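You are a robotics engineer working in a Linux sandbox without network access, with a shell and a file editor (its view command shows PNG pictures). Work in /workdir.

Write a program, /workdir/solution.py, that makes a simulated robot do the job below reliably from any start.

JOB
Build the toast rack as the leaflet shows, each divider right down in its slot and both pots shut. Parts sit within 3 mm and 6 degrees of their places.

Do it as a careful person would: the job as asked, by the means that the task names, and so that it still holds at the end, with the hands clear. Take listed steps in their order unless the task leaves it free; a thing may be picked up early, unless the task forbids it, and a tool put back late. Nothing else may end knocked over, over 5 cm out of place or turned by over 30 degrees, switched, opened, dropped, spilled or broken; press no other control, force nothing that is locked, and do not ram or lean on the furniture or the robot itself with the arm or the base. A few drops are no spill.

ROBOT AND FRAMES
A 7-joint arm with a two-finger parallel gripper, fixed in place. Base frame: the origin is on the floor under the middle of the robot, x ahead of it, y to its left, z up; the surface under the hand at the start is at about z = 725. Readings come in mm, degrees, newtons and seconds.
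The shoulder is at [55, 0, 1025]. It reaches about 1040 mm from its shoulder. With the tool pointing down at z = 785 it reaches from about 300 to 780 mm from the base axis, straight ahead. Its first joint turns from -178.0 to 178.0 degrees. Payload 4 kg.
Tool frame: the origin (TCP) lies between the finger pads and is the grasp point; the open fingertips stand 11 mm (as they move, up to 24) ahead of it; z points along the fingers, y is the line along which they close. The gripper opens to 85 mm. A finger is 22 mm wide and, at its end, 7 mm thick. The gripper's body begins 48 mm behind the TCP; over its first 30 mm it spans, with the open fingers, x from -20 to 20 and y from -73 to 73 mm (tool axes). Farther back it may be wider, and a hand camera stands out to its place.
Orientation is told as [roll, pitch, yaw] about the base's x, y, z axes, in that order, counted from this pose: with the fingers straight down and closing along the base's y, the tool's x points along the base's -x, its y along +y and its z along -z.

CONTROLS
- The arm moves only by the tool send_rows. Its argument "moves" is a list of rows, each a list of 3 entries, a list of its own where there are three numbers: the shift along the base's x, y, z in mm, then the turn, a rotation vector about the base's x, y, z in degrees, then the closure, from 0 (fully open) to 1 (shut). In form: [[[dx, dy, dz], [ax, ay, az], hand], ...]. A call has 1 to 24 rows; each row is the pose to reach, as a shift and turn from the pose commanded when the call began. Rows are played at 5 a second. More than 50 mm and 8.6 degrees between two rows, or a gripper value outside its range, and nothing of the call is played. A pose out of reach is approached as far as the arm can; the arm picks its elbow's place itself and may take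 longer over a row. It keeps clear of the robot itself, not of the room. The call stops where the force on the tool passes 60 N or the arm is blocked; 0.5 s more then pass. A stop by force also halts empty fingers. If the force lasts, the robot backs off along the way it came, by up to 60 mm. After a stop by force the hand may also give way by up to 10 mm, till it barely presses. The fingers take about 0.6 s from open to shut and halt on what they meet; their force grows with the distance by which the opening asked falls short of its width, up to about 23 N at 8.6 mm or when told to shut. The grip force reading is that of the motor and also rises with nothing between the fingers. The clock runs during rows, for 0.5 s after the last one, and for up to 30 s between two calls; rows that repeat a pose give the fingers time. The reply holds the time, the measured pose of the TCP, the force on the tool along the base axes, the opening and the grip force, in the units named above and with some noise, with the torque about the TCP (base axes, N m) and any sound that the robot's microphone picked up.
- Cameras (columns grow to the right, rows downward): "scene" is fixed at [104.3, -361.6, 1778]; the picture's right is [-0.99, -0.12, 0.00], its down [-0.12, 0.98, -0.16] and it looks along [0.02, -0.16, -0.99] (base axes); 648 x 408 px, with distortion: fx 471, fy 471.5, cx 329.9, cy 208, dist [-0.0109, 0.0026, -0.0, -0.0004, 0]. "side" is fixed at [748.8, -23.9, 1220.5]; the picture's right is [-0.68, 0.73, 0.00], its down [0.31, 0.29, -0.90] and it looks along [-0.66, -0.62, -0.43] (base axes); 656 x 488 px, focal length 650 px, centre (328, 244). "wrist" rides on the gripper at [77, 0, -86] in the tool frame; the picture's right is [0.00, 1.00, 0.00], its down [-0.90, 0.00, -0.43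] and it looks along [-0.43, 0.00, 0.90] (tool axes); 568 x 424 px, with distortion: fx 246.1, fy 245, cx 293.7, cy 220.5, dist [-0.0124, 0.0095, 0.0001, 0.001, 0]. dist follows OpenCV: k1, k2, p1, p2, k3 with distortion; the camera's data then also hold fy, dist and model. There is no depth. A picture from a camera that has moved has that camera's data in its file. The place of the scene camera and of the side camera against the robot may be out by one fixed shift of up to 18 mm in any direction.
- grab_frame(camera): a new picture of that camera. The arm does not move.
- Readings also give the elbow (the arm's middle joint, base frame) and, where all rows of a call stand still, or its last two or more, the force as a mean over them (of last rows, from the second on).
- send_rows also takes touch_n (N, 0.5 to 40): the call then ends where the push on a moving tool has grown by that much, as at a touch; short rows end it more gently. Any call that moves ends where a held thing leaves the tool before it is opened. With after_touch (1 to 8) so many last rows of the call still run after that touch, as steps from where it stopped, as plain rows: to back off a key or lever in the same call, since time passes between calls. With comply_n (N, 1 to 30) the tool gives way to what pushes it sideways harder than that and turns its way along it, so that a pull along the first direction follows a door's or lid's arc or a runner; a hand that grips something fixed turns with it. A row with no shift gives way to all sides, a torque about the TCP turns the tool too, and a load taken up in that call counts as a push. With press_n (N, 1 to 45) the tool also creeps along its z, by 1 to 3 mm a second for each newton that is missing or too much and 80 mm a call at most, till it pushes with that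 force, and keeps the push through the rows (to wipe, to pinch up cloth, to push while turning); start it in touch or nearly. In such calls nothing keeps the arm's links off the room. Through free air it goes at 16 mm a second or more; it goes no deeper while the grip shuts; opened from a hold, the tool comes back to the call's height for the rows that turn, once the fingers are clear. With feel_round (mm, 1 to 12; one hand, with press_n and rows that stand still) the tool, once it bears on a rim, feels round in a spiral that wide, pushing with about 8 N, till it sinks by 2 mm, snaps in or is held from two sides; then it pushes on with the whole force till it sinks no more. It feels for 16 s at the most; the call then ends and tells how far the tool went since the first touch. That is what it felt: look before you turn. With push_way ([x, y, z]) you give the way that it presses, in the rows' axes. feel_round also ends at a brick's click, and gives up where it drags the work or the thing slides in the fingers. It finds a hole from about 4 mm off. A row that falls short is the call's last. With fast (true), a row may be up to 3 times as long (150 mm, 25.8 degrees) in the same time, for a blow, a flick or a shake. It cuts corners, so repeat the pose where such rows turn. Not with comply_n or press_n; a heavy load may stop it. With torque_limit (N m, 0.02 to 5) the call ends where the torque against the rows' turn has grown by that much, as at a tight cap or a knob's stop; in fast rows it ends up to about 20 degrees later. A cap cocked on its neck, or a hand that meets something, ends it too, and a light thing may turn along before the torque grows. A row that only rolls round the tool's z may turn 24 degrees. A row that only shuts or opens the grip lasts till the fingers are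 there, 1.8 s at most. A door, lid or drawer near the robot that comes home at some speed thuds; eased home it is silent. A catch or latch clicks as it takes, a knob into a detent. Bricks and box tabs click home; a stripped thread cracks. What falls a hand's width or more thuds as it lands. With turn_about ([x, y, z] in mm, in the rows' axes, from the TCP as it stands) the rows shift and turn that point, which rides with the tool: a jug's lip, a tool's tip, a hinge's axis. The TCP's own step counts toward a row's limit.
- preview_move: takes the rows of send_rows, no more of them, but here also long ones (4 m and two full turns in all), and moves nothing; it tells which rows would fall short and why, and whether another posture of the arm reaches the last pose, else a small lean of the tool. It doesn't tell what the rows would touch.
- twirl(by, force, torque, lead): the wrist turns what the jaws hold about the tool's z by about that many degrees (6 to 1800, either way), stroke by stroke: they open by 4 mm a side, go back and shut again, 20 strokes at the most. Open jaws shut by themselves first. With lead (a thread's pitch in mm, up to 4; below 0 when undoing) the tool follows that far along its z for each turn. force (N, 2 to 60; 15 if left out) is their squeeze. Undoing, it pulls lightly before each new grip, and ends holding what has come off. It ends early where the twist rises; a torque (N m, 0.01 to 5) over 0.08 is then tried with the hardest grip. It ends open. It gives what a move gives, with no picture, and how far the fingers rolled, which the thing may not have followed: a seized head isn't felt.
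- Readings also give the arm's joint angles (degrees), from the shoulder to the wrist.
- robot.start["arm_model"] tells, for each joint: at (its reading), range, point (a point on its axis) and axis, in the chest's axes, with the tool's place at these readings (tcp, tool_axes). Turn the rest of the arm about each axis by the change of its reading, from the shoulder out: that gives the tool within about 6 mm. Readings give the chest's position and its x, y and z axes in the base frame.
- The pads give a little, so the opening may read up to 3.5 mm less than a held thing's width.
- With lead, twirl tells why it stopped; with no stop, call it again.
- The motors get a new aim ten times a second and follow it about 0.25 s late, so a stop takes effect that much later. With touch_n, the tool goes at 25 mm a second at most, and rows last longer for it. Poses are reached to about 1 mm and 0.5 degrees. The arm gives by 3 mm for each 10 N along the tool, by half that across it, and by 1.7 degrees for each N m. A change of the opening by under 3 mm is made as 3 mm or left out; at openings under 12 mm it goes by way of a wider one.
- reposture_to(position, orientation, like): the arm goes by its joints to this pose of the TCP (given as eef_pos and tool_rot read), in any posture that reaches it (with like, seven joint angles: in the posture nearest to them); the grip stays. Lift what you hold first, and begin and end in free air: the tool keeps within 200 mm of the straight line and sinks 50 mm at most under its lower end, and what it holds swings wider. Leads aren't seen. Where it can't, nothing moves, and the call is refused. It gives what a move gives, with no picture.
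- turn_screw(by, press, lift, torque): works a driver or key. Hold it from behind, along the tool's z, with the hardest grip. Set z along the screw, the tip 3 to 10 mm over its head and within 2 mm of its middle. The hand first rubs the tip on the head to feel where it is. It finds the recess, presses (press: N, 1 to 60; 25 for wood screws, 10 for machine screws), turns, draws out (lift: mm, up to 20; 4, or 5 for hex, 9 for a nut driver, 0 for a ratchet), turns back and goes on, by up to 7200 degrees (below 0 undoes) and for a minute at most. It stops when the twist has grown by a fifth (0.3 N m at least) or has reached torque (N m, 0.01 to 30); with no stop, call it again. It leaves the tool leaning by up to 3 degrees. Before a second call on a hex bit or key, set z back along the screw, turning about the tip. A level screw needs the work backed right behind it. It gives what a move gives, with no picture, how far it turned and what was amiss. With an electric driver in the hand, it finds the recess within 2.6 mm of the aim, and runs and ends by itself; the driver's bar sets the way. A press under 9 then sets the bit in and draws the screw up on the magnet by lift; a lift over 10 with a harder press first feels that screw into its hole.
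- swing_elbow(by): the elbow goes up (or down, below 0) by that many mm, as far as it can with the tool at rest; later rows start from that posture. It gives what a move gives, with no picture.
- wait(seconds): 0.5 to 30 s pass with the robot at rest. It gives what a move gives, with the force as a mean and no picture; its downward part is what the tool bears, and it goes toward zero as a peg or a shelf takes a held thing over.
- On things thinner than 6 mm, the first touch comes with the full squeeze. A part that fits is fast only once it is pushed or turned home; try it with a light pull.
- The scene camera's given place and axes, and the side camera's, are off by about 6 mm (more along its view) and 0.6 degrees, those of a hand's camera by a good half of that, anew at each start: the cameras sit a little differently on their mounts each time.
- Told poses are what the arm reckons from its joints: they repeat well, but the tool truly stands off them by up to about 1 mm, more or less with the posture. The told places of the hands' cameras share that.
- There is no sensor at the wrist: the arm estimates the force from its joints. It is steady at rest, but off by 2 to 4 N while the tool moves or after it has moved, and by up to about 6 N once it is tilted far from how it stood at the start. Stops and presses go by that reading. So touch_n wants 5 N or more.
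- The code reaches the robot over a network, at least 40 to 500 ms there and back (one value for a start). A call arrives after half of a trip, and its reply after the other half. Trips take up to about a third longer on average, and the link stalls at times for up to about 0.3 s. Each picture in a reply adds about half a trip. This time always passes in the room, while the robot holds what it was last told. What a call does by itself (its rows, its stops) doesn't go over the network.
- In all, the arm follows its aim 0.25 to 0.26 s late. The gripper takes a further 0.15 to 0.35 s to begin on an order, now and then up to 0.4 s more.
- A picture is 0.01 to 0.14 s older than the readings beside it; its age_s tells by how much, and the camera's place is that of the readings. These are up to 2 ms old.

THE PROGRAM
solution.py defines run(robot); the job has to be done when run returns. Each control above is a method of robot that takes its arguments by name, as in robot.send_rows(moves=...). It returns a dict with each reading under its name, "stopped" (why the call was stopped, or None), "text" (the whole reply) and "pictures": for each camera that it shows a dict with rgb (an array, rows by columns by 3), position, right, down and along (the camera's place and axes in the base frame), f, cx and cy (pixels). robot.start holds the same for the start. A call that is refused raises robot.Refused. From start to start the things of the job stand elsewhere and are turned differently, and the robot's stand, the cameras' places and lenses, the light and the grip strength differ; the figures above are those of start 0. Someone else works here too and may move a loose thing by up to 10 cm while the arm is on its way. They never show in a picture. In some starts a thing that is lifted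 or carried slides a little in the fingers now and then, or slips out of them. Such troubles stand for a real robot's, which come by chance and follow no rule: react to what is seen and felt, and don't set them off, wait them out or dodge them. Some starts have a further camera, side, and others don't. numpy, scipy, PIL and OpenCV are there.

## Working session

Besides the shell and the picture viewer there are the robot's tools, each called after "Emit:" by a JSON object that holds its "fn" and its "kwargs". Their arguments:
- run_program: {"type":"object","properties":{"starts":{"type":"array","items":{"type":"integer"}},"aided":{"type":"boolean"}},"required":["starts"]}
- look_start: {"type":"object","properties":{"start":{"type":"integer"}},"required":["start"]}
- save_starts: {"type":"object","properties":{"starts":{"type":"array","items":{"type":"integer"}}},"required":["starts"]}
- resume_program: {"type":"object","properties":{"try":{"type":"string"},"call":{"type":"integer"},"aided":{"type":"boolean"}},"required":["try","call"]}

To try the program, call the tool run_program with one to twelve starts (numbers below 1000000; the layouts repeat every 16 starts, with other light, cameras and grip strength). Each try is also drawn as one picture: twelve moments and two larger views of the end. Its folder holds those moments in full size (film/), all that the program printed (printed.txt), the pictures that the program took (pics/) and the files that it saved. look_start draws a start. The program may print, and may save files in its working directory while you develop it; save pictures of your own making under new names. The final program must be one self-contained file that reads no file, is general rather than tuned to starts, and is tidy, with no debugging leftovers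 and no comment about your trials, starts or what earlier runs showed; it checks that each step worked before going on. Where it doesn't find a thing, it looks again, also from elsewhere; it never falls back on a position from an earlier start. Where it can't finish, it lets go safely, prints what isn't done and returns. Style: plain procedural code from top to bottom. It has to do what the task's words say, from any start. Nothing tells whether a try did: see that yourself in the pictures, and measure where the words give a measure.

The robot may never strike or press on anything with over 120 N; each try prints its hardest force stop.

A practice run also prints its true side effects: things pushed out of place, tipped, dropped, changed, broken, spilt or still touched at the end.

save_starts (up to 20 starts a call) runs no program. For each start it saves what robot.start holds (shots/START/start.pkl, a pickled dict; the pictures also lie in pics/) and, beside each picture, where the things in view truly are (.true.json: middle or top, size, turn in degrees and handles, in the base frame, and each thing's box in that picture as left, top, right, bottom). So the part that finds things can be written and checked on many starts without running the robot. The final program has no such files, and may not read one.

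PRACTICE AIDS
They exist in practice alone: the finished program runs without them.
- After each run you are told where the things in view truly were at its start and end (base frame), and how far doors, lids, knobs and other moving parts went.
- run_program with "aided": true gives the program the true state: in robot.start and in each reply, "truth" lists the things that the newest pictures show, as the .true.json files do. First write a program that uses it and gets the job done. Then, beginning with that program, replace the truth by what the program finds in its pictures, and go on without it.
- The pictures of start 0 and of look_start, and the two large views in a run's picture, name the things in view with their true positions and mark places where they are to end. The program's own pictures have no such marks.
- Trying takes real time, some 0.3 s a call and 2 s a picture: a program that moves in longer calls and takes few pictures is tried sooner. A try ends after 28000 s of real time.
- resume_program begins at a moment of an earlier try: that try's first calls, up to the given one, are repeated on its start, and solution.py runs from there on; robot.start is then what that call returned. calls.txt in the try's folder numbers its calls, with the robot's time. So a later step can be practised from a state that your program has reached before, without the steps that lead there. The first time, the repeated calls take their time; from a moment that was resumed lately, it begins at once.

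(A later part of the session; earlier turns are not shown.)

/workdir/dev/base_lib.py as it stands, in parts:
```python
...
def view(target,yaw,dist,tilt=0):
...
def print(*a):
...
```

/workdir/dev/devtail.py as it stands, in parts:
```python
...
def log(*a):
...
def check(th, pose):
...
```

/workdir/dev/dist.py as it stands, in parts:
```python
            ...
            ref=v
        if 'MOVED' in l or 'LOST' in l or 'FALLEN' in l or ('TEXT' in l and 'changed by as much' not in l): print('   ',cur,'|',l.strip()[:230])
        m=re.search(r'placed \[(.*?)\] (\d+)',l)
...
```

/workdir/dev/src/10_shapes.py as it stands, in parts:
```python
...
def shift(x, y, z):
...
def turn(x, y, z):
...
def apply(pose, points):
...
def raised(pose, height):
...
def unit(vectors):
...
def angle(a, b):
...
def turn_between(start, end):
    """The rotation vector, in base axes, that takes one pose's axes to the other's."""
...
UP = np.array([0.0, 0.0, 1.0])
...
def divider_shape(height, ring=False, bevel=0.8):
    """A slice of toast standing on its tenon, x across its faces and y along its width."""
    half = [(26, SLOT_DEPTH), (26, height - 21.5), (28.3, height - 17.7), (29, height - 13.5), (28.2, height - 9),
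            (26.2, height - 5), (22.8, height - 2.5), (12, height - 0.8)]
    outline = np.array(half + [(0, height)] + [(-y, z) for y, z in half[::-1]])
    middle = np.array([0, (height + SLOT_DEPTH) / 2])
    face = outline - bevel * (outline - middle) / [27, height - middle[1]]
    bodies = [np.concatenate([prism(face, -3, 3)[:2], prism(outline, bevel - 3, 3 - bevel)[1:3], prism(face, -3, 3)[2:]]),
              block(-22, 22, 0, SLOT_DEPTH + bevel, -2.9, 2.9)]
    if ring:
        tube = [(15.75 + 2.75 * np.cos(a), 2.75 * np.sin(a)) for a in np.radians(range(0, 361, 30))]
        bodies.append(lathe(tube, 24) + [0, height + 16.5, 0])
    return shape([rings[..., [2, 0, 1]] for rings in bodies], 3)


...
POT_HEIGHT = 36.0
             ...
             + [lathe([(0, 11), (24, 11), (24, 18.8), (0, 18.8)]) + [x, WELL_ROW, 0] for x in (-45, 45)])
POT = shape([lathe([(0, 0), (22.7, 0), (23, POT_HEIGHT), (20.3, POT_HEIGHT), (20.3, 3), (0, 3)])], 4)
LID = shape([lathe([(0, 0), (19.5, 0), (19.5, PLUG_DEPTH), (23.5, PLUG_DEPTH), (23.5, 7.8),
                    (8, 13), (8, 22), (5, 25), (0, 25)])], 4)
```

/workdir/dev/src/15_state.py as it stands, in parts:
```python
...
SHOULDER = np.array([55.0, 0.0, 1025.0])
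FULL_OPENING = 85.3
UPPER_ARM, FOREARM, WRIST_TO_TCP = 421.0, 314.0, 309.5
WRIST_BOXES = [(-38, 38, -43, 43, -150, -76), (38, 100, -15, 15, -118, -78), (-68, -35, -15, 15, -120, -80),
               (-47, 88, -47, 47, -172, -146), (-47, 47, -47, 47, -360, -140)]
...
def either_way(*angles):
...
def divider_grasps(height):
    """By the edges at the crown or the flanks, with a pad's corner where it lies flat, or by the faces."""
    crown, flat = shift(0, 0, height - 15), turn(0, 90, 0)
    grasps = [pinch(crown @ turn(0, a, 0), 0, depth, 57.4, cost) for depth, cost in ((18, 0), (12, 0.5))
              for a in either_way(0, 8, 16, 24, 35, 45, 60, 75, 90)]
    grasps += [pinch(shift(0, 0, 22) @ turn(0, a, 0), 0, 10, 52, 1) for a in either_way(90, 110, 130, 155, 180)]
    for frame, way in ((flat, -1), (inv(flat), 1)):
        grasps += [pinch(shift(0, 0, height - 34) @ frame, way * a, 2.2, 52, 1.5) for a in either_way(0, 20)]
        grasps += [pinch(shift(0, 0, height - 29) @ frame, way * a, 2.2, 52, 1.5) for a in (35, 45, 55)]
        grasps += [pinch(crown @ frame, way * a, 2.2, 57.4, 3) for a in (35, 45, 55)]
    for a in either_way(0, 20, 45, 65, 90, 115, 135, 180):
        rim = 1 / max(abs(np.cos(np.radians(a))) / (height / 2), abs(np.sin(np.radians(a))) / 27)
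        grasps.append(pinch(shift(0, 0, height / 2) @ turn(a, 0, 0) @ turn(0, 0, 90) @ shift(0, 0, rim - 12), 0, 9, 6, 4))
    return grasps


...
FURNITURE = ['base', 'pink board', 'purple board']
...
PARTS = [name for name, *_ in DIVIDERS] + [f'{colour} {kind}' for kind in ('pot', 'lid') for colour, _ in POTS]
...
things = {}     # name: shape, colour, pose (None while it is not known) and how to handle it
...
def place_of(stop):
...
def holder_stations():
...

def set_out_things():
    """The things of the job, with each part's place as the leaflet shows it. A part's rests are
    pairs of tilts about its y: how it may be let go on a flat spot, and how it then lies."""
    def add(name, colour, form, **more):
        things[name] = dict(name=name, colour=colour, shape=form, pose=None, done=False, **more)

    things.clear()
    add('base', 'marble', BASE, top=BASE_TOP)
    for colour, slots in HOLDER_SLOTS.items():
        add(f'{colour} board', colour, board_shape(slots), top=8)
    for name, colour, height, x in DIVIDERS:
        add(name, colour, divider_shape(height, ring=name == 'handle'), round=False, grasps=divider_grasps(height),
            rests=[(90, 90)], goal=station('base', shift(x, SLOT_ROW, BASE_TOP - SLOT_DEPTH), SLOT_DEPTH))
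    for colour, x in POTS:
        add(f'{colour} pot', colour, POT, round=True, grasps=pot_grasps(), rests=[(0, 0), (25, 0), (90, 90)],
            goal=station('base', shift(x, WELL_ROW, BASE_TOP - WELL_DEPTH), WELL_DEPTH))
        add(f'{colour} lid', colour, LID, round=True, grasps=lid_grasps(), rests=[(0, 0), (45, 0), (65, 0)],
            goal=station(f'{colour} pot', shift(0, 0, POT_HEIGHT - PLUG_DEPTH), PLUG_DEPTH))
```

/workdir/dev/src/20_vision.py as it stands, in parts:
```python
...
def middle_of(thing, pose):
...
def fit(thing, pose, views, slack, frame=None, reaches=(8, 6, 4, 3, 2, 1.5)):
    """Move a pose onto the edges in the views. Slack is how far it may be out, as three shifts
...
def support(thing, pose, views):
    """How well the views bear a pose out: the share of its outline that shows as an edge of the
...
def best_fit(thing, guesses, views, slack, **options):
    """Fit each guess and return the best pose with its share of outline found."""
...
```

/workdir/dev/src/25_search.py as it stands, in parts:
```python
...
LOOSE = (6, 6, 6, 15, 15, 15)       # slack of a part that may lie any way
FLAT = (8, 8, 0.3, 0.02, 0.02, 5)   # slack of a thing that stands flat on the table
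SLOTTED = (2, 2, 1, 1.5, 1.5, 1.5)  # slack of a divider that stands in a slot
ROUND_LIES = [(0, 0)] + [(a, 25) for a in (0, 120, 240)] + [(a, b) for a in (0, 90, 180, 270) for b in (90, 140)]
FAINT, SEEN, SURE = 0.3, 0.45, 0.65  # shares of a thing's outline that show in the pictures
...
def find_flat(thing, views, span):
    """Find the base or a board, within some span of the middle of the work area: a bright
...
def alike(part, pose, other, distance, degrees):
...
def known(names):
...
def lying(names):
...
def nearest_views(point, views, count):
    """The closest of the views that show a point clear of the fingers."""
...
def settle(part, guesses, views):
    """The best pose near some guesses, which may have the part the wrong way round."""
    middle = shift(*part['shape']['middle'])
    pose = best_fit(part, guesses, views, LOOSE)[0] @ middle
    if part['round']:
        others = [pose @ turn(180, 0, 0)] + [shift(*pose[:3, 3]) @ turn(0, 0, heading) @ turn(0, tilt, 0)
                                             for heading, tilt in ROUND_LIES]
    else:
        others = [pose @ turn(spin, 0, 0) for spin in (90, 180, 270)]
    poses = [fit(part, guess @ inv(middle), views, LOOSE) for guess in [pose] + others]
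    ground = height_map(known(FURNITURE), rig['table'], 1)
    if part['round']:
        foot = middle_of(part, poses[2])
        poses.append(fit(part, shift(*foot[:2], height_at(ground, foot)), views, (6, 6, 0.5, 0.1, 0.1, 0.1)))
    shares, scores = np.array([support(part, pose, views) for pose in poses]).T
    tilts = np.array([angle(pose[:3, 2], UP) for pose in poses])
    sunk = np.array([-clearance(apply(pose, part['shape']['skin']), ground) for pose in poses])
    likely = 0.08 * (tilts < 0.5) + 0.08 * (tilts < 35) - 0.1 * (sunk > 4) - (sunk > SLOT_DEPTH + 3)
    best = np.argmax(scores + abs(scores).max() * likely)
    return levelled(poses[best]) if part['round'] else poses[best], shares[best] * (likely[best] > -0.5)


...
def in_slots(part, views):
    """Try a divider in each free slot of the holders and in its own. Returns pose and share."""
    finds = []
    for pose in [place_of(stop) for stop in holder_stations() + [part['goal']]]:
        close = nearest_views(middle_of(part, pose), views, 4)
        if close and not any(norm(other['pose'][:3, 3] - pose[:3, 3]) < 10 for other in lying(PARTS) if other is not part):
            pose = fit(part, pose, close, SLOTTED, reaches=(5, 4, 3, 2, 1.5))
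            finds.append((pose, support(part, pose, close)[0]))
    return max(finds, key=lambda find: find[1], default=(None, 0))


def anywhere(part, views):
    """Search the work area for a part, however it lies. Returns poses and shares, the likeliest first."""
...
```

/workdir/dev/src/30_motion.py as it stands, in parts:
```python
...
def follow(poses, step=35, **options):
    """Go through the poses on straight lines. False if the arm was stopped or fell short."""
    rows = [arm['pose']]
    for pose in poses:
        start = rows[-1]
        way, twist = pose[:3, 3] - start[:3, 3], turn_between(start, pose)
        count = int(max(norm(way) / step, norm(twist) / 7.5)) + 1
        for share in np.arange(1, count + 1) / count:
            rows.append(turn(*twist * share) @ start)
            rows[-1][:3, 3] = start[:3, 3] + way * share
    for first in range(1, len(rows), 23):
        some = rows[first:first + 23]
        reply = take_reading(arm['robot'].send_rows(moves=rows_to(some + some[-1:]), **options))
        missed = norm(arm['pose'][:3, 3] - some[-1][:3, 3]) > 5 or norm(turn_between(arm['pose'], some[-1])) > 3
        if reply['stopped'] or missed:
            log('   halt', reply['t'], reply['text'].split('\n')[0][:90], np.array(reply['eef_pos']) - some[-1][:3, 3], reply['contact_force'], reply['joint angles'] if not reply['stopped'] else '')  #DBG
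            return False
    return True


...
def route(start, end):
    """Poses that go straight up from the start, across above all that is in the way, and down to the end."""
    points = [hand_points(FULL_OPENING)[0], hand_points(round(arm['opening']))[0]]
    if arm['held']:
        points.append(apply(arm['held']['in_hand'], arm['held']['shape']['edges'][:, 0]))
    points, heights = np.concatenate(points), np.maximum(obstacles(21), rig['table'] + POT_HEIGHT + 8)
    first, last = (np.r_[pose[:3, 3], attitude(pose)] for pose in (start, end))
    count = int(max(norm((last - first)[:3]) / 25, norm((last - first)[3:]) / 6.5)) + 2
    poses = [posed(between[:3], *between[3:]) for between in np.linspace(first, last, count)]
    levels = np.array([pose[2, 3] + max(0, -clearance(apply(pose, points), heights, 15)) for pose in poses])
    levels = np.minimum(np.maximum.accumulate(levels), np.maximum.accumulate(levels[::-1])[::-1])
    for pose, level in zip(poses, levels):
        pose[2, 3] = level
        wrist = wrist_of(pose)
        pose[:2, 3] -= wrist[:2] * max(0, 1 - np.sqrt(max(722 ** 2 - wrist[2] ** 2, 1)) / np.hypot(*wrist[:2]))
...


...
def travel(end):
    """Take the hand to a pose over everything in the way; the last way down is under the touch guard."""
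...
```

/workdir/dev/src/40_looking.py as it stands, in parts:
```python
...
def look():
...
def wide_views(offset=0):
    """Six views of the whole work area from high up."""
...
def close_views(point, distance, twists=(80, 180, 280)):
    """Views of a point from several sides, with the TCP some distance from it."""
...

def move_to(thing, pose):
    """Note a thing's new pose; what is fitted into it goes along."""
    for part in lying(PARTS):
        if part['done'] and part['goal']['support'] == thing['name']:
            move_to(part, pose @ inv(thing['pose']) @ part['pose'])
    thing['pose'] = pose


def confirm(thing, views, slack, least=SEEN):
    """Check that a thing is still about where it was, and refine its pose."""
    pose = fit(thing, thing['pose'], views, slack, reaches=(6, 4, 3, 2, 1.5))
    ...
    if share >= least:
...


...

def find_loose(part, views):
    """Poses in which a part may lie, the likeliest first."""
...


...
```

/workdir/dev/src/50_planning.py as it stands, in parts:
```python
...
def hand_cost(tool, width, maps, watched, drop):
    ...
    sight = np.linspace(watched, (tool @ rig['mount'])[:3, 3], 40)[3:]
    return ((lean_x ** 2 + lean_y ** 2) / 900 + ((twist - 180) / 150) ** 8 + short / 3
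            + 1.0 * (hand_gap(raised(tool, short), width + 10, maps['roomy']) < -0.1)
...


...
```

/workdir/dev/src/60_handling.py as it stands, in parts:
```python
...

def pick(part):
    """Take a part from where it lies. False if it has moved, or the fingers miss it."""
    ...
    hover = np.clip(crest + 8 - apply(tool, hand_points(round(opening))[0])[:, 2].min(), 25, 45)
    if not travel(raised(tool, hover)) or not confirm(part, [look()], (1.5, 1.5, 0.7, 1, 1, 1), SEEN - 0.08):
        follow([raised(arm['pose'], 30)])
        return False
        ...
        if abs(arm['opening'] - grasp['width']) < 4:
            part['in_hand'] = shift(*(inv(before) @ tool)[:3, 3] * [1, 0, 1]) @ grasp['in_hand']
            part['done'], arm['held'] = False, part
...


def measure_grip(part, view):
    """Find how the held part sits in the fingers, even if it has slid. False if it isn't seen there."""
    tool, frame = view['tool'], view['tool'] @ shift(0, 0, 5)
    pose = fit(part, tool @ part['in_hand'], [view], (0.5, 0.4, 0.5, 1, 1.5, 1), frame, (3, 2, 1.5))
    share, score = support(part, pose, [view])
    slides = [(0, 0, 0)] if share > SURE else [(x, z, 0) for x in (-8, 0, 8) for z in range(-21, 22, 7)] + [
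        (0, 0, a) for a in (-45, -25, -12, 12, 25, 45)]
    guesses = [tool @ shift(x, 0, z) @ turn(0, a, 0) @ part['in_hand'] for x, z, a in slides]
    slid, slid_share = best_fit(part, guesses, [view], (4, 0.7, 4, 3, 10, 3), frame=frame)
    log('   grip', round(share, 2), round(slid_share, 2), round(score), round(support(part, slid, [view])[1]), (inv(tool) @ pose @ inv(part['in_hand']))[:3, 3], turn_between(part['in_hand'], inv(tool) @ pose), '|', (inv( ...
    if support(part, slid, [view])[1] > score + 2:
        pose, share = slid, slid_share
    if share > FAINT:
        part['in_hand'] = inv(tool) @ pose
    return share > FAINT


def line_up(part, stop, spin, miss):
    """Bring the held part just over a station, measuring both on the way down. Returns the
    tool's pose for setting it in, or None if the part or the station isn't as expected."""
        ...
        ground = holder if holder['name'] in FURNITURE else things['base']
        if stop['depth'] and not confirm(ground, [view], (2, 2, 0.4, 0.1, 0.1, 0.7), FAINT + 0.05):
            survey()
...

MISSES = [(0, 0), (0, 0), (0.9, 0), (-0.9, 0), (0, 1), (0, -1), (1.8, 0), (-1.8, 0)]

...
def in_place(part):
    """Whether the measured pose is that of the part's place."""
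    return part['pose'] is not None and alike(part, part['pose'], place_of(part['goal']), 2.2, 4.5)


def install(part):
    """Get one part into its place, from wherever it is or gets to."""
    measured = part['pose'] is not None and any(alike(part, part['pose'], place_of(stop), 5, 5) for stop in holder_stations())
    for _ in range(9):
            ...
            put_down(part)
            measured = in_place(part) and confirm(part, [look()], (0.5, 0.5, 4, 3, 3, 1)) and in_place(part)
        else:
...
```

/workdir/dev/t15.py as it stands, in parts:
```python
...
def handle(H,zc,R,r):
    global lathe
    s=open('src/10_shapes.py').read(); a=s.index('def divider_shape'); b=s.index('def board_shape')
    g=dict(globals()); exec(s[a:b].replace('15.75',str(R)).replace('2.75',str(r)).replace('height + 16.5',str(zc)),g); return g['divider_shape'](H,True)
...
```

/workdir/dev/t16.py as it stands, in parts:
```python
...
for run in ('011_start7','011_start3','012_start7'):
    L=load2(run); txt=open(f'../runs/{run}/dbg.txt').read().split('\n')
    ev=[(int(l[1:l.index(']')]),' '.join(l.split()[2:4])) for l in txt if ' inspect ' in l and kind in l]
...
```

```bash
cd /workdir/dev && cat > ed.py <<'E'
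def sub(f,*pairs):
    p='/workdir/dev/src/'+f; s=open(p).read()
    for a,b in zip(pairs[::2],pairs[1::2]):
        assert s.count(a)==1,(f,s.count(a),a[:80])
        s=s.replace(a,b)
    open(p,'w').write(s)
def between(f,a,b,new):
    p='/workdir/dev/src/'+f; s=open(p).read(); i=s.index(a); j=s.index(b,i+1) if b else len(s)
    open(p,'w').write(s[:i]+new+s[j:])
E
python - <<'E'
from ed import *
sub('10_shapes.py','15.75 + 2.75 * np.cos(a), 2.75 * np.sin(a)','17 + 3 * np.cos(a), 3 * np.sin(a)',
 '(22.7, 0), (23, POT_HEIGHT), (20.3, POT_HEIGHT), (20.3, 3)','(22.7, 0), (22.7, POT_HEIGHT), (20, POT_HEIGHT), (20, 3)',
 '(8, 13), (8, 22), (5, 25), (0, 25)','(7.9, 13), (7.9, 22), (5, 24.8), (0, 24.8)')
sub('15_state.py',"91.5","89.5","crown, flat = shift(0, 0, height - 15)","crown, flat = shift(0, 0, height - 14)",
 "    return grasps\n","""    for grasp in grasps:
        sight = unit(apply(inv(grasp['in_hand']), CAMERA))
        grasp['cost'] += 4 * max(0, 1 - abs(sight[0]) / 0.33)   # seen edge-on, a slide would not show
    return grasps
""","FULL_OPENING = 85.3\n","FULL_OPENING = 85.3\nCAMERA = np.array([77.0, 0.0, -86.0])\n",
"""def set_out_things""",'''def seat_of(part, pose, distance=2.2, degrees=4.5):
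    """The station, its own or a holder's slot, in which a part at some pose sits."""
    for stop in [part['goal']] + ([] if part['round'] else holder_stations()):
        if things[stop['support']]['pose'] is not None and alike(part, pose, place_of(stop), distance, degrees):
            return stop
    return None


def set_out_things''')
sub('30_motion.py',"    levels = np.minimum(","    levels = ndimage.maximum_filter1d(levels, 3)\n    levels = np.minimum(")
sub('25_search.py',"""    shares, scores = np.array([support(part, pose, views) for pose in poses]).T
    tilts = np.array([angle(pose[:3, 2], UP) for pose in poses])
""","""    stop = seat_of(part, poses[0], 10, 15)
    if stop:
        poses.append(fit(part, place_of(stop), views, SEATED, reaches=(4, 3, 2, 1.5)))
    shares, scores = np.array([support(part, pose, views) for pose in poses]).T
    tilts = np.array([angle(pose[:3, 2], UP) for pose in poses])
""","""    best = np.argmax(scores + abs""","""    likely[-1] += 0.2 * bool(stop)
    best = np.argmax(scores + abs""",
"SLOTTED = (2, 2, 1, 1.5, 1.5, 1.5)  # slack of a divider that stands in a slot","STILL = (1.5, 1.5, 0.8, 1, 1, 1)    # slack of a part that has been measured before\nSEATED = (0.4, 0.4, 0.2, 0.4, 0.5, 0.4)  # slack of a part that sits in a slot, a well or a pot",
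"""            pose = fit(part, pose, close, SLOTTED, reaches=(5, 4, 3, 2, 1.5))
            finds.append((pose, support(part, pose, close)[0]))""","""            finds.append((pose, support(part, fit(part, pose, close, STILL, reaches=(5, 4, 3, 2, 1.5)), close)[0]))""")
between('40_looking.py','def move_to','def confirm','''def move_to(thing, pose):
    """Note a thing's new pose; what sits in it goes along."""
    for part in lying(PARTS):
        stop = part['goal'] if part['done'] else seat_of(part, part['pose'])
        if stop and stop['support'] == thing['name']:
            move_to(part, pose @ inv(thing['pose']) @ part['pose'])
    thing['pose'] = pose


''')
between('40_looking.py','def find_loose',None,'''def find_loose(part, views, least=FAINT):
    """Poses in which a part may lie, the likeliest first."""
    finds = [] if part['round'] else [in_slots(part, views)]
    if not finds or finds[0][1] < SEEN + 0.05:
        finds = anywhere(part, views) + finds
    return [pose for pose, share in finds if share > least]


def survey(offset=0):
    """Look over the work area again and bring every pose up to date. Returns the views."""
    views = wide_views(offset)
    for thing in known(FURNITURE):
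        if not confirm(thing, views, FLAT):
            pose = find_flat(thing, views, 220 if thing['name'] == 'base' else 500)
            if pose is not None:
                move_to(thing, pose)
    for part in lying(PARTS):
        close = nearest_views(middle_of(part, part['pose']), views, 4)
        if close and not part['done'] and support(part, fit(part, part['pose'], close, STILL), close)[0] < FAINT:
            part['pose'] = (find_loose(part, views, SURE) + [part['pose']])[0]
            log('   moved?', part['name'], check(part, part['pose']))  #DBG
    return views


def inspect(part, pose):
    """Look at a likely place closely, from three sides. Returns the part's pose and share, and the views."""
    views = close_views(middle_of(part, pose), 75 + part['shape']['radius'])
    if not views:
        return pose, 0, views
    pose, share = settle(part, [pose, fit(part, pose, views, LOOSE, reaches=(14, 12, 10, 8))], views)
    log('   inspect', part['name'], middle_of(part, pose), pose[:3, 2], round(share, 2), check(part, pose))  #DBG
    return pose, share, views


def locate(part):
    """Measure a part where it was last seen; if it isn't there, search for it, from ever more places."""
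    views = []
    if part['pose'] is not None:
        part['pose'], share, views = inspect(part, part['pose'])
        if share >= SEEN + 0.1:
            return True
    for offset in (None, 0, -16, 16)[not views:]:
        part['pose'], finds = None, []
        for pose in find_loose(part, views, SEEN) if offset is None else find_loose(part, survey(offset)):
            finds.append(inspect(part, pose))
            if finds[-1][1] >= SURE:
                break
        pose, share, _ = max(finds, key=lambda find: find[1], default=(None, 0, None))
        if share >= (SEEN - 0.05 if offset else SEEN + 0.05):
            part['pose'] = pose
            return True
    return False
''')
sub('50_planning.py',"(twist - 180) / 150","(twist - 180) / 140")
sub('60_handling.py',"""    if not travel(raised(tool, hover)) or not confirm(part, [look()], (1.5, 1.5, 0.7, 1, 1, 1), SEEN - 0.08):
""","""    if not travel(raised(tool, hover)) or not still_there(part, look()):
""","def pick(part):",'''def still_there(part, view):
    """Check a part, and the furniture that it sits in, in a view from just above it."""
    stop = seat_of(part, part['pose'])
    if stop and stop['support'] in FURNITURE and confirm(things[stop['support']], [view], STANDING):
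        return confirm(part, [view], SEATED)
    return confirm(part, [view], STILL, SEEN - 0.05)


def pick(part):''',
"part['in_hand'] = shift(*(inv(before)","part['in_hand'] = part['as_taken'] = shift(*(inv(before)",
"(2, 2, 0.4, 0.1, 0.1, 0.7)","STANDING",
"part['pose'] is not None and any(alike(part, part['pose'], place_of(stop), 5, 5) for stop in holder_stations())","part['pose'] is not None and seat_of(part, part['pose']) not in (None, part['goal'])",
"""    return part['pose'] is not None and alike(part, part['pose'], place_of(part['goal']), 2.2, 4.5)
""","""    return part['pose'] is not None and seat_of(part, part['pose']) is part['goal']


def sits_home(part):
    \"\"\"Check, just after letting go, that no other pose suits the picture much better than its place.\"\"\"
    views = [look()]
    seated, free = (fit(part, part['pose'], views, slack, reaches=(5, 4, 3, 2, 1.5)) for slack in (SEATED, LOOSE))
    (share, score), (_, free_score) = support(part, seated, views), support(part, free, views)
    log('   home', round(share, 2), round(score), round(free_score), check(part, seated), check(part, free))  #DBG
    part['pose'] = seated
    return share > SEEN + 0.05 and score > 0.7 * free_score
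""","in_place(part) and confirm(part, [look()], (0.5, 0.5, 4, 3, 3, 1)) and in_place(part)","in_place(part) and sits_home(part)",
"MISSES = [(0, 0), (0, 0), (0.9, 0), (-0.9, 0), (0, 1), (0, -1), (1.8, 0), (-1.8, 0)]","MISSES = [(0, 0), (0, 0), (1.5, 0), (-1.5, 0), (0, 1.3), (0, -1.3), (3, 0), (-3, 0)]")
sub('60_handling.py',"measured = part['pose'] is not None and seat_of(part, part['pose']) not in (None, part['goal'])","measured = part['pose'] is not None and not in_place(part) and bool(seat_of(part, part['pose']))")
between('60_handling.py','def measure_grip','def line_up','''def measure_grip(part, view):
    """Find how the held part sits in the fingers, even if it has slid. False if it isn't seen there."""
    tool, frame = view['tool'], view['tool'] @ shift(0, 0, 3)
    pose = fit(part, tool @ part['as_taken'], [view], (0.5, 0.3, 0.5, 0.7, 2, 0.7), frame, (3, 2, 1.5))
    share, score = support(part, pose, [view])
    slides = [(0, 0, 0)]
    if share < SURE + 0.1:
        slides += [(x, z, 0) for x in (-8, 0, 8) for z in range(-21, 22, 7)] + [(0, 0, a) for a in either_way(10, 22, 38, 55, 75)]
    guesses = [tool @ shift(x, 0, z) @ turn(0, a, 0) @ part['as_taken'] for x, z, a in slides]
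    slid, slid_share = best_fit(part, guesses, [view], (4, 0.5, 4, 2, 10, 2), frame=frame)
    log('   grip', round(share, 2), round(slid_share, 2), round(score), round(support(part, slid, [view])[1]), (inv(tool) @ pose @ inv(part['as_taken']))[:3, 3], turn_between(part['as_taken'], inv(tool) @ pose), '|', (inv(tool) @ slid @ inv(part['as_taken']))[:3, 3], turn_between(part['as_taken'], inv(tool) @ slid), check(part, pose), check(part, slid))  #DBG
    if slid_share > FAINT and support(part, slid, [view])[1] > score + 0.12 * abs(score) + 3:
        pose, share, part['as_taken'] = slid, slid_share, inv(tool) @ slid
    if share > FAINT:
        part['in_hand'] = inv(tool) @ pose
    return share > FAINT


''')
sub('25_search.py',"ROUND_LIES =","STANDING = (2, 2, 0.4, 0.1, 0.1, 0.7)    # slack of furniture that has been measured before\nROUND_LIES =")
sub('70_run.py',"SLOTTED","STILL")
sub('30_motion.py',"reply['text'].split('\\n')[0][:90]","str(reply['stopped'])[:60]")
E
grep -n SLOTTED src/*; cat > sm.py <<'E'
# compact summary of dbg logs: sm.py 013 [v]
import glob,sys,re,numpy as np
for d in sorted(glob.glob(f'/workdir/runs/{sys.argv[1]}*'),key=lambda s:int(s.split('start')[1])):
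    try: T=open(d+'/dbg.txt').read().split('\n')
    except FileNotFoundError: print(d,'no dbg'); continue
    out=''; 
    for l in T:
        m=re.match(r'\[(\d+)\]\s+(\S+)\s*(.*)',l)
        if not m:
            if l.strip(): out+='\n'+l
            continue
        i,k,r=m.groups()
        if k=='--':
            w=r.split()[:-1]; n=''.join(x[0] for x in w).upper()
            out+=f' |{i}:{n}' if not out.rstrip().split('|')[-1].split(' ')[0].endswith(':'+n) else f' ;{i}'
        elif k=='lowered': out+=' L'+r.split()[0]
        elif k=='inspect': out+=' i'+re.search(r'\] ([\d.]+)',r[r.index(']')+1:]).group(1)[1:]
        elif k=='place' and 'board' in r: out+=' SPARE'
        elif k=='abandon': out+=' ABANDON'+r.split()[-1]
        elif k=='unwound': out+=' UNW'
        elif k=='preview': out+=' p'
        elif k=='moved?': out+=' MOVED?'
        elif k=='chaos': out+=' CHAOS'
        elif k=='flat' and int(i)>6: out+=' FLAT'
        elif k=='halt' and 'changed by' not in r and 'force on the tool ch' not in r: out+=' HALT('+('drop' if 'held' in r else 'short' if 'None' in r else r[6:50])+')'
        elif k=='grip':
            v=r.split()
            if float(v[3])>float(v[2])+.12*abs(float(v[2]))+3: out+=' s'
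        elif k in('real','Traceback'): out+=' '+k+' '+r
    print(d.split('/')[-1],out)
E
python build.py dev
```

```text
1449 lines
```

Emit:
{"fn": "run_program", "kwargs": {"starts": [0,1,2,4,5,11], "aided": true}}

```text
start 0: the program ran to its end; ended at 1781 s after 861 calls; force stops 0; side effects: none; picture: runs/013_start0/film.png
truly, at the start (base frame, mm): toast rack base middle [55.0, -612.0, 735.0], turned 80.0 degrees; brass ring handle middle [-219.0, -606.0, 800.0], turned -180.0 degrees; tall walnut divider middle [352.0, -655.0, 780.0], turned -176.0 degrees; tall walnut divider middle [256.0, -661.0, 780.0], turned -176.0 degrees; medium cherry divider middle [400.0, -652.0, 772.0], turned -176.0 degrees; medium cherry divider middle [-267.0, -607.0, 772.0], turned -180.0 degrees; low maple divider middle [304.0, -658.0, 765.0], turned -176.0 degrees; low maple divider middle [-171.0, -606.0, 765.0], turned -180.0 degrees; yellow butter pot middle [-180.0, -510.0, 751.0], turned -49.0 degrees; yellow pot lid middle [387.0, -435.0, 745.0], turned -26.0 degrees; red jam pot middle [263.0, -471.0, 751.0], turned 157.0 degrees; red pot lid middle [-114.0, -672.0, 745.0], turned 165.0 degrees; pink prep board middle [323.0, -587.0, 736.0], turned -176.0 degrees; purple prep board middle [-219.0, -536.0, 736.0], turned -180.0 degrees
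truly, at the end (base frame, mm): toast rack base middle [55.0, -612.0, 735.0], turned 80.0 degrees; brass ring handle middle [18.0, -606.0, 797.0], turned -99.0 degrees; tall walnut divider middle [23.0, -581.0, 777.0], turned 81.0 degrees; tall walnut divider middle [14.0, -631.0, 777.0], turned -99.0 degrees; medium cherry divider middle [-244.0, -605.0, 751.0], turned 90.0 degrees; medium cherry divider middle [10.0, -655.0, 769.0], turned -99.0 degrees; low maple divider middle [31.0, -532.0, 762.0], turned 80.0 degrees; low maple divider middle [6.0, -680.0, 762.0], turned -99.0 degrees; yellow butter pot middle [88.0, -664.0, 754.0], turned 36.0 degrees; yellow pot lid middle [88.0, -663.0, 778.0], turned -68.0 degrees; red jam pot middle [104.0, -576.0, 754.0], turned -154.0 degrees; red pot lid middle [104.0, -575.0, 778.0], turned 178.0 degrees; purple prep board middle [-219.0, -536.0, 736.0], turned -180.0 degrees; pink prep board middle [323.0, -587.0, 736.0], turned -176.0 degrees
Not done: right medium divider.

start 1: the program ran to its end; ended at 778 s after 423 calls; force stops 0; side effects: none; picture: runs/013_start1/film.png
truly, at the start (base frame, mm): toast rack base middle [88.0, -566.0, 735.0], turned -168.0 degrees; brass ring handle middle [-217.0, -636.0, 800.0], turned 169.0 degrees; tall walnut divider middle [359.0, -567.0, 780.0], turned 179.0 degrees; tall walnut divider middle [263.0, -566.0, 780.0], turned 179.0 degrees; medium cherry divider middle [407.0, -568.0, 772.0], turned 179.0 degrees; medium cherry divider middle [-264.0, -627.0, 772.0], turned 169.0 degrees; low maple divider middle [311.0, -567.0, 765.0], turned 179.0 degrees; low maple divider middle [-170.0, -646.0, 765.0], turned 169.0 degrees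; yellow butter pot middle [-91.0, -642.0, 748.0], turned -153.0 degrees; yellow pot lid middle [251.0, -483.0, 745.0], turned -178.0 degrees; red jam pot middle [291.0, -421.0, 751.0], turned 179.0 degrees; red pot lid middle [-245.0, -450.0, 745.0], turned 147.0 degrees; purple prep board middle [-203.0, -568.0, 736.0], turned 169.0 degrees
truly, at the end (base frame, mm): toast rack base middle [88.0, -566.0, 735.0], turned -168.0 degrees; brass ring handle middle [95.0, -602.0, 797.0], turned -168.0 degrees; tall walnut divider middle [119.0, -597.0, 777.0], turned -168.0 degrees; tall walnut divider middle [71.0, -607.0, 777.0], turned 12.0 degrees; medium cherry divider middle [144.0, -591.0, 769.0], turned -168.0 degrees; medium cherry divider middle [46.0, -612.0, 769.0], turned 12.0 degrees; low maple divider middle [169.0, -586.0, 762.0], turned -168.0 degrees; low maple divider middle [21.0, -617.0, 762.0], turned -168.0 degrees; yellow butter pot middle [123.0, -515.0, 754.0], turned 157.0 degrees; yellow pot lid middle [122.0, -515.0, 778.0], turned 179.0 degrees; red jam pot middle [35.0, -534.0, 754.0], turned 148.0 degrees; red pot lid middle [34.0, -533.0, 778.0], turned 176.0 degrees; pink prep board middle [335.0, -497.0, 736.0], turned 179.0 degrees; purple prep board middle [-203.0, -568.0, 736.0], turned 168.0 degrees
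The toast rack is built.

start 2: the program ran to its end; ended at 827 s after 386 calls; force stops 0; side effects: none; picture: runs/013_start2/film.png
truly, at the start (base frame, mm): toast rack base middle [373.0, -417.0, 735.0], turned 146.0 degrees; brass ring handle middle [296.0, -667.0, 800.0], turned -133.0 degrees; tall walnut divider middle [683.0, -277.0, 780.0], turned -122.0 degrees; tall walnut divider middle [632.0, -358.0, 780.0], turned -122.0 degrees; medium cherry divider middle [709.0, -236.0, 772.0], turned -122.0 degrees; medium cherry divider middle [263.0, -703.0, 772.0], turned -133.0 degrees; low maple divider middle [658.0, -317.0, 765.0], turned -122.0 degrees; low maple divider middle [328.0, -632.0, 765.0], turned -133.0 degrees; yellow butter pot middle [224.0, -488.0, 751.0], turned -42.0 degrees; yellow pot lid middle [745.0, -347.0, 743.0], turned -58.0 degrees; red jam pot middle [484.0, -257.0, 751.0], turned 120.0 degrees; red pot lid middle [105.0, -629.0, 745.0], turned 48.0 degrees; purple prep board middle [244.0, -620.0, 736.0], turned -133.0 degrees
truly, at the end (base frame, mm): toast rack base middle [373.0, -417.0, 735.0], turned 146.0 degrees; brass ring handle middle [353.0, -447.0, 797.0], turned -34.0 degrees; tall walnut divider middle [332.0, -433.0, 777.0], turned 146.0 degrees; tall walnut divider middle [373.0, -461.0, 777.0], turned 146.0 degrees; medium cherry divider middle [394.0, -475.0, 769.0], turned -34.0 degrees; medium cherry divider middle [311.0, -419.0, 769.0], turned -34.0 degrees; low maple divider middle [414.0, -489.0, 762.0], turned 146.0 degrees; low maple divider middle [290.0, -405.0, 762.0], turned -34.0 degrees; yellow butter pot middle [434.0, -407.0, 754.0], turned -87.0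 degrees; yellow pot lid middle [434.0, -407.0, 778.0], turned -75.0 degrees; red jam pot middle [358.0, -357.0, 754.0], turned 21.0 degrees; red pot lid middle [358.0, -356.0, 778.0], turned 89.0 degrees; pink prep board middle [611.0, -260.0, 736.0], turned -122.0 degrees; purple prep board middle [244.0, -620.0, 736.0], turned -133.0 degrees
The toast rack is built.

start 4: the program ran to its end; ended at 986 s after 559 calls; force stops 0; side effects: none; picture: runs/013_start4/film.png
truly, at the start (base frame, mm): toast rack base middle [30.0, -628.0, 735.0], turned -177.0 degrees; brass ring handle middle [-261.0, -583.0, 800.0], turned -173.0 degrees; tall walnut divider middle [300.0, -604.0, 780.0], turned 167.0 degrees; tall walnut divider middle [207.0, -582.0, 780.0], turned 167.0 degrees; medium cherry divider middle [347.0, -615.0, 772.0], turned 167.0 degrees; medium cherry divider middle [-309.0, -588.0, 772.0], turned -173.0 degrees; low maple divider middle [253.0, -593.0, 765.0], turned 167.0 degrees; low maple divider middle [-213.0, -577.0, 765.0], turned -173.0 degrees; yellow butter pot middle [-278.0, -371.0, 751.0], turned 97.0 degrees; yellow pot lid middle [438.0, -427.0, 743.0], turned -46.0 degrees; red jam pot middle [250.0, -475.0, 751.0], turned -178.0 degrees; red pot lid middle [-176.0, -405.0, 745.0], turned -92.0 degrees; pink prep board middle [293.0, -531.0, 736.0], turned 167.0 degrees
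truly, at the end (base frame, mm): toast rack base middle [30.0, -628.0, 735.0], turned -177.0 degrees; brass ring handle middle [31.0, -665.0, 797.0], turned -177.0 degrees; tall walnut divider middle [56.0, -663.0, 777.0], turned -177.0 degrees; tall walnut divider middle [6.0, -666.0, 777.0], turned 3.0 degrees; medium cherry divider middle [82.0, -662.0, 769.0], turned -177.0 degrees; medium cherry divider middle [-19.0, -667.0, 769.0], turned -177.0 degrees; low maple divider middle [106.0, -661.0, 762.0], turned 3.0 degrees; low maple divider middle [-44.0, -668.0, 762.0], turned -177.0 degrees; yellow butter pot middle [72.0, -583.0, 754.0], turned 137.0 degrees; yellow pot lid middle [72.0, -584.0, 778.0], turned -162.0 degrees; red jam pot middle [-18.0, -588.0, 754.0], turned 145.0 degrees; red pot lid middle [-18.0, -588.0, 778.0], turned -76.0 degrees; pink prep board middle [293.0, -530.0, 736.0], turned 167.0 degrees; purple prep board middle [-269.0, -513.0, 736.0], turned -173.0 degrees
The toast rack is built.

start 5: the program ran to its end; ended at 717 s after 411 calls; force stops 0; side effects: none; picture: runs/013_start5/film.png
truly, at the start (base frame, mm): toast rack base middle [157.0, -507.0, 735.0], turned 163.0 degrees; brass ring handle middle [-124.0, -621.0, 800.0], turned 178.0 degrees; tall walnut divider middle [467.0, -605.0, 780.0], turned 179.0 degrees; tall walnut divider middle [371.0, -605.0, 780.0], turned 179.0 degrees; medium cherry divider middle [515.0, -606.0, 772.0], turned 179.0 degrees; medium cherry divider middle [-172.0, -620.0, 772.0], turned 178.0 degrees; low maple divider middle [419.0, -605.0, 765.0], turned 179.0 degrees; low maple divider middle [-76.0, -623.0, 765.0], turned 178.0 degrees;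 yellow butter pot middle [-100.0, -530.0, 751.0], turned -13.0 degrees; yellow pot lid middle [333.0, -678.0, 745.0], turned 129.0 degrees; red jam pot middle [381.0, -482.0, 751.0], turned 101.0 degrees; red pot lid middle [-225.0, -524.0, 745.0], turned -141.0 degrees; pink prep board middle [443.0, -535.0, 736.0], turned 179.0 degrees
truly, at the end (base frame, mm): toast rack base middle [157.0, -507.0, 735.0], turned 163.0 degrees; brass ring handle middle [147.0, -542.0, 797.0], turned -16.0 degrees; tall walnut divider middle [171.0, -549.0, 777.0], turned -17.0 degrees; tall walnut divider middle [123.0, -535.0, 777.0], turned -17.0 degrees; medium cherry divider middle [195.0, -557.0, 769.0], turned -17.0 degrees; medium cherry divider middle [99.0, -528.0, 769.0], turned 163.0 degrees; low maple divider middle [219.0, -564.0, 762.0], turned -17.0 degrees; low maple divider middle [75.0, -520.0, 762.0], turned 163.0 degrees; yellow butter pot middle [213.0, -479.0, 754.0], turned -2.0 degrees; yellow pot lid middle [212.0, -479.0, 778.0], turned 116.0 degrees; red jam pot middle [126.0, -453.0, 754.0], turned 45.0 degrees; red pot lid middle [126.0, -453.0, 778.0], turned -97.0 degrees; purple prep board middle [-122.0, -551.0, 736.0], turned 178.0 degrees; pink prep board middle [443.0, -535.0, 736.0], turned 179.0 degrees
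The toast rack is built.

start 11: the program ran to its end; ended at 1154 s after 603 calls; force stops 0; side effects: none; picture: runs/013_start11/film.png
truly, at the start (base frame, mm): toast rack base middle [176.0, -550.0, 735.0], turned 76.0 degrees; brass ring handle middle [-115.0, -606.0, 800.0], turned -173.0 degrees; tall walnut divider middle [465.0, -625.0, 780.0], turned -177.0 degrees; tall walnut divider middle [369.0, -630.0, 780.0], turned -177.0 degrees; medium cherry divider middle [513.0, -623.0, 772.0], turned -177.0 degrees; medium cherry divider middle [-163.0, -611.0, 772.0], turned -173.0 degrees; low maple divider middle [417.0, -628.0, 765.0], turned -177.0 degrees; low maple divider middle [-67.0, -600.0, 765.0], turned -173.0 degrees; yellow butter pot middle [-92.0, -366.0, 748.0], turned 21.0 degrees; yellow pot lid middle [500.0, -446.0, 745.0], turned -106.0 degrees; red jam pot middle [365.0, -449.0, 751.0], turned -167.0 degrees; red pot lid middle [-79.0, -689.0, 743.0], turned -58.0 degrees; purple prep board middle [-124.0, -536.0, 736.0], turned -173.0 degrees
truly, at the end (base frame, mm): toast rack base middle [176.0, -550.0, 735.0], turned 76.0 degrees; brass ring handle middle [141.0, -541.0, 797.0], turned -104.0 degrees; tall walnut divider middle [147.0, -517.0, 777.0], turned 76.0 degrees; tall walnut divider middle [134.0, -565.0, 777.0], turned -105.0 degrees; medium cherry divider middle [153.0, -493.0, 769.0], turned 75.0 degrees; medium cherry divider middle [128.0, -590.0, 769.0], turned -104.0 degrees; low maple divider middle [159.0, -468.0, 762.0], turned 76.0 degrees; low maple divider middle [123.0, -614.0, 762.0], turned -104.0 degrees; yellow butter pot middle [206.0, -605.0, 754.0], turned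 74.0 degrees; yellow pot lid middle [205.0, -605.0, 778.0], turned -133.0 degrees; red jam pot middle [228.0, -517.0, 754.0], turned -134.0 degrees; red pot lid middle [228.0, -517.0, 778.0], turned -7.0 degrees; purple prep board middle [-124.0, -536.0, 736.0], turned -173.0 degrees; pink prep board middle [438.0, -557.0, 736.0], turned -177.0 degrees
The toast rack is built.
```

```bash
cd /workdir; ls; ls runs | tail -20; cat dev/sm.py; wc -l dev/src/*.py
```

```text
dev
mont.py
pics
runs
shots
solution.py
start0
009_start34
009_start35
009_start36
009_start37
009_start39
009_start40
009_start43
009_start45
009_start46
009_start47
010_start0
011_start3
011_start7
012_start7
013_start0
013_start1
013_start11
013_start2
013_start4
013_start5
# compact summary of dbg logs: sm.py 013 [v]
import glob,sys,re,numpy as np
for d in sorted(glob.glob(f'/workdir/runs/{sys.argv[1]}*'),key=lambda s:int(s.split('start')[1])):
    try: T=open(d+'/dbg.txt').read().split('\n')
    except FileNotFoundError: print(d,'no dbg'); continue
    out=''; 
    for l in T:
        m=re.match(r'\[(\d+)\]\s+(\S+)\s*(.*)',l)
        if not m:
            if l.strip(): out+='\n'+l
            continue
        i,k,r=m.groups()
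        if k=='--':
            w=r.split()[:-1]; n=''.join(x[0] for x in w).upper()
            out+=f' |{i}:{n}' if not out.rstrip().split('|')[-1].split(' ')[0].endswith(':'+n) else f' ;{i}'
        elif k=='lowered': out+=' L'+r.split()[0]
        elif k=='inspect': out+=' i'+re.search(r'\] ([\d.]+)',r[r.index(']')+1:]).group(1)[1:]
        elif k=='place' and 'board' in r: out+=' SPARE'
        elif k=='abandon': out+=' ABANDON'+r.split()[-1]
        elif k=='unwound': out+=' UNW'
        elif k=='preview': out+=' p'
        elif k=='moved?': out+=' MOVED?'
        elif k=='chaos': out+=' CHAOS'
        elif k=='flat' and int(i)>6: out+=' FLAT'
        elif k=='halt' and 'changed by' not in r and 'force on the tool ch' not in r: out+=' HALT('+('drop' if 'held' in r else 'short' if 'None' in r else r[6:50])+')'
        elif k=='grip':
            v=r.split()
            if float(v[3])>float(v[2])+.12*abs(float(v[2]))+3: out+=' s'
        elif k in('real','Traceback'): out+=' '+k+' '+r
    print(d.split('/')[-1],out)
  170 dev/src/10_shapes.py
  136 dev/src/15_state.py
  221 dev/src/20_vision.py
  194 dev/src/25_search.py
   60 dev/src/27_map.py
  133 dev/src/30_motion.py
  134 dev/src/40_looking.py
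  130 dev/src/50_planning.py
  167 dev/src/60_handling.py
   57 dev/src/70_run.py
 1402 total
```

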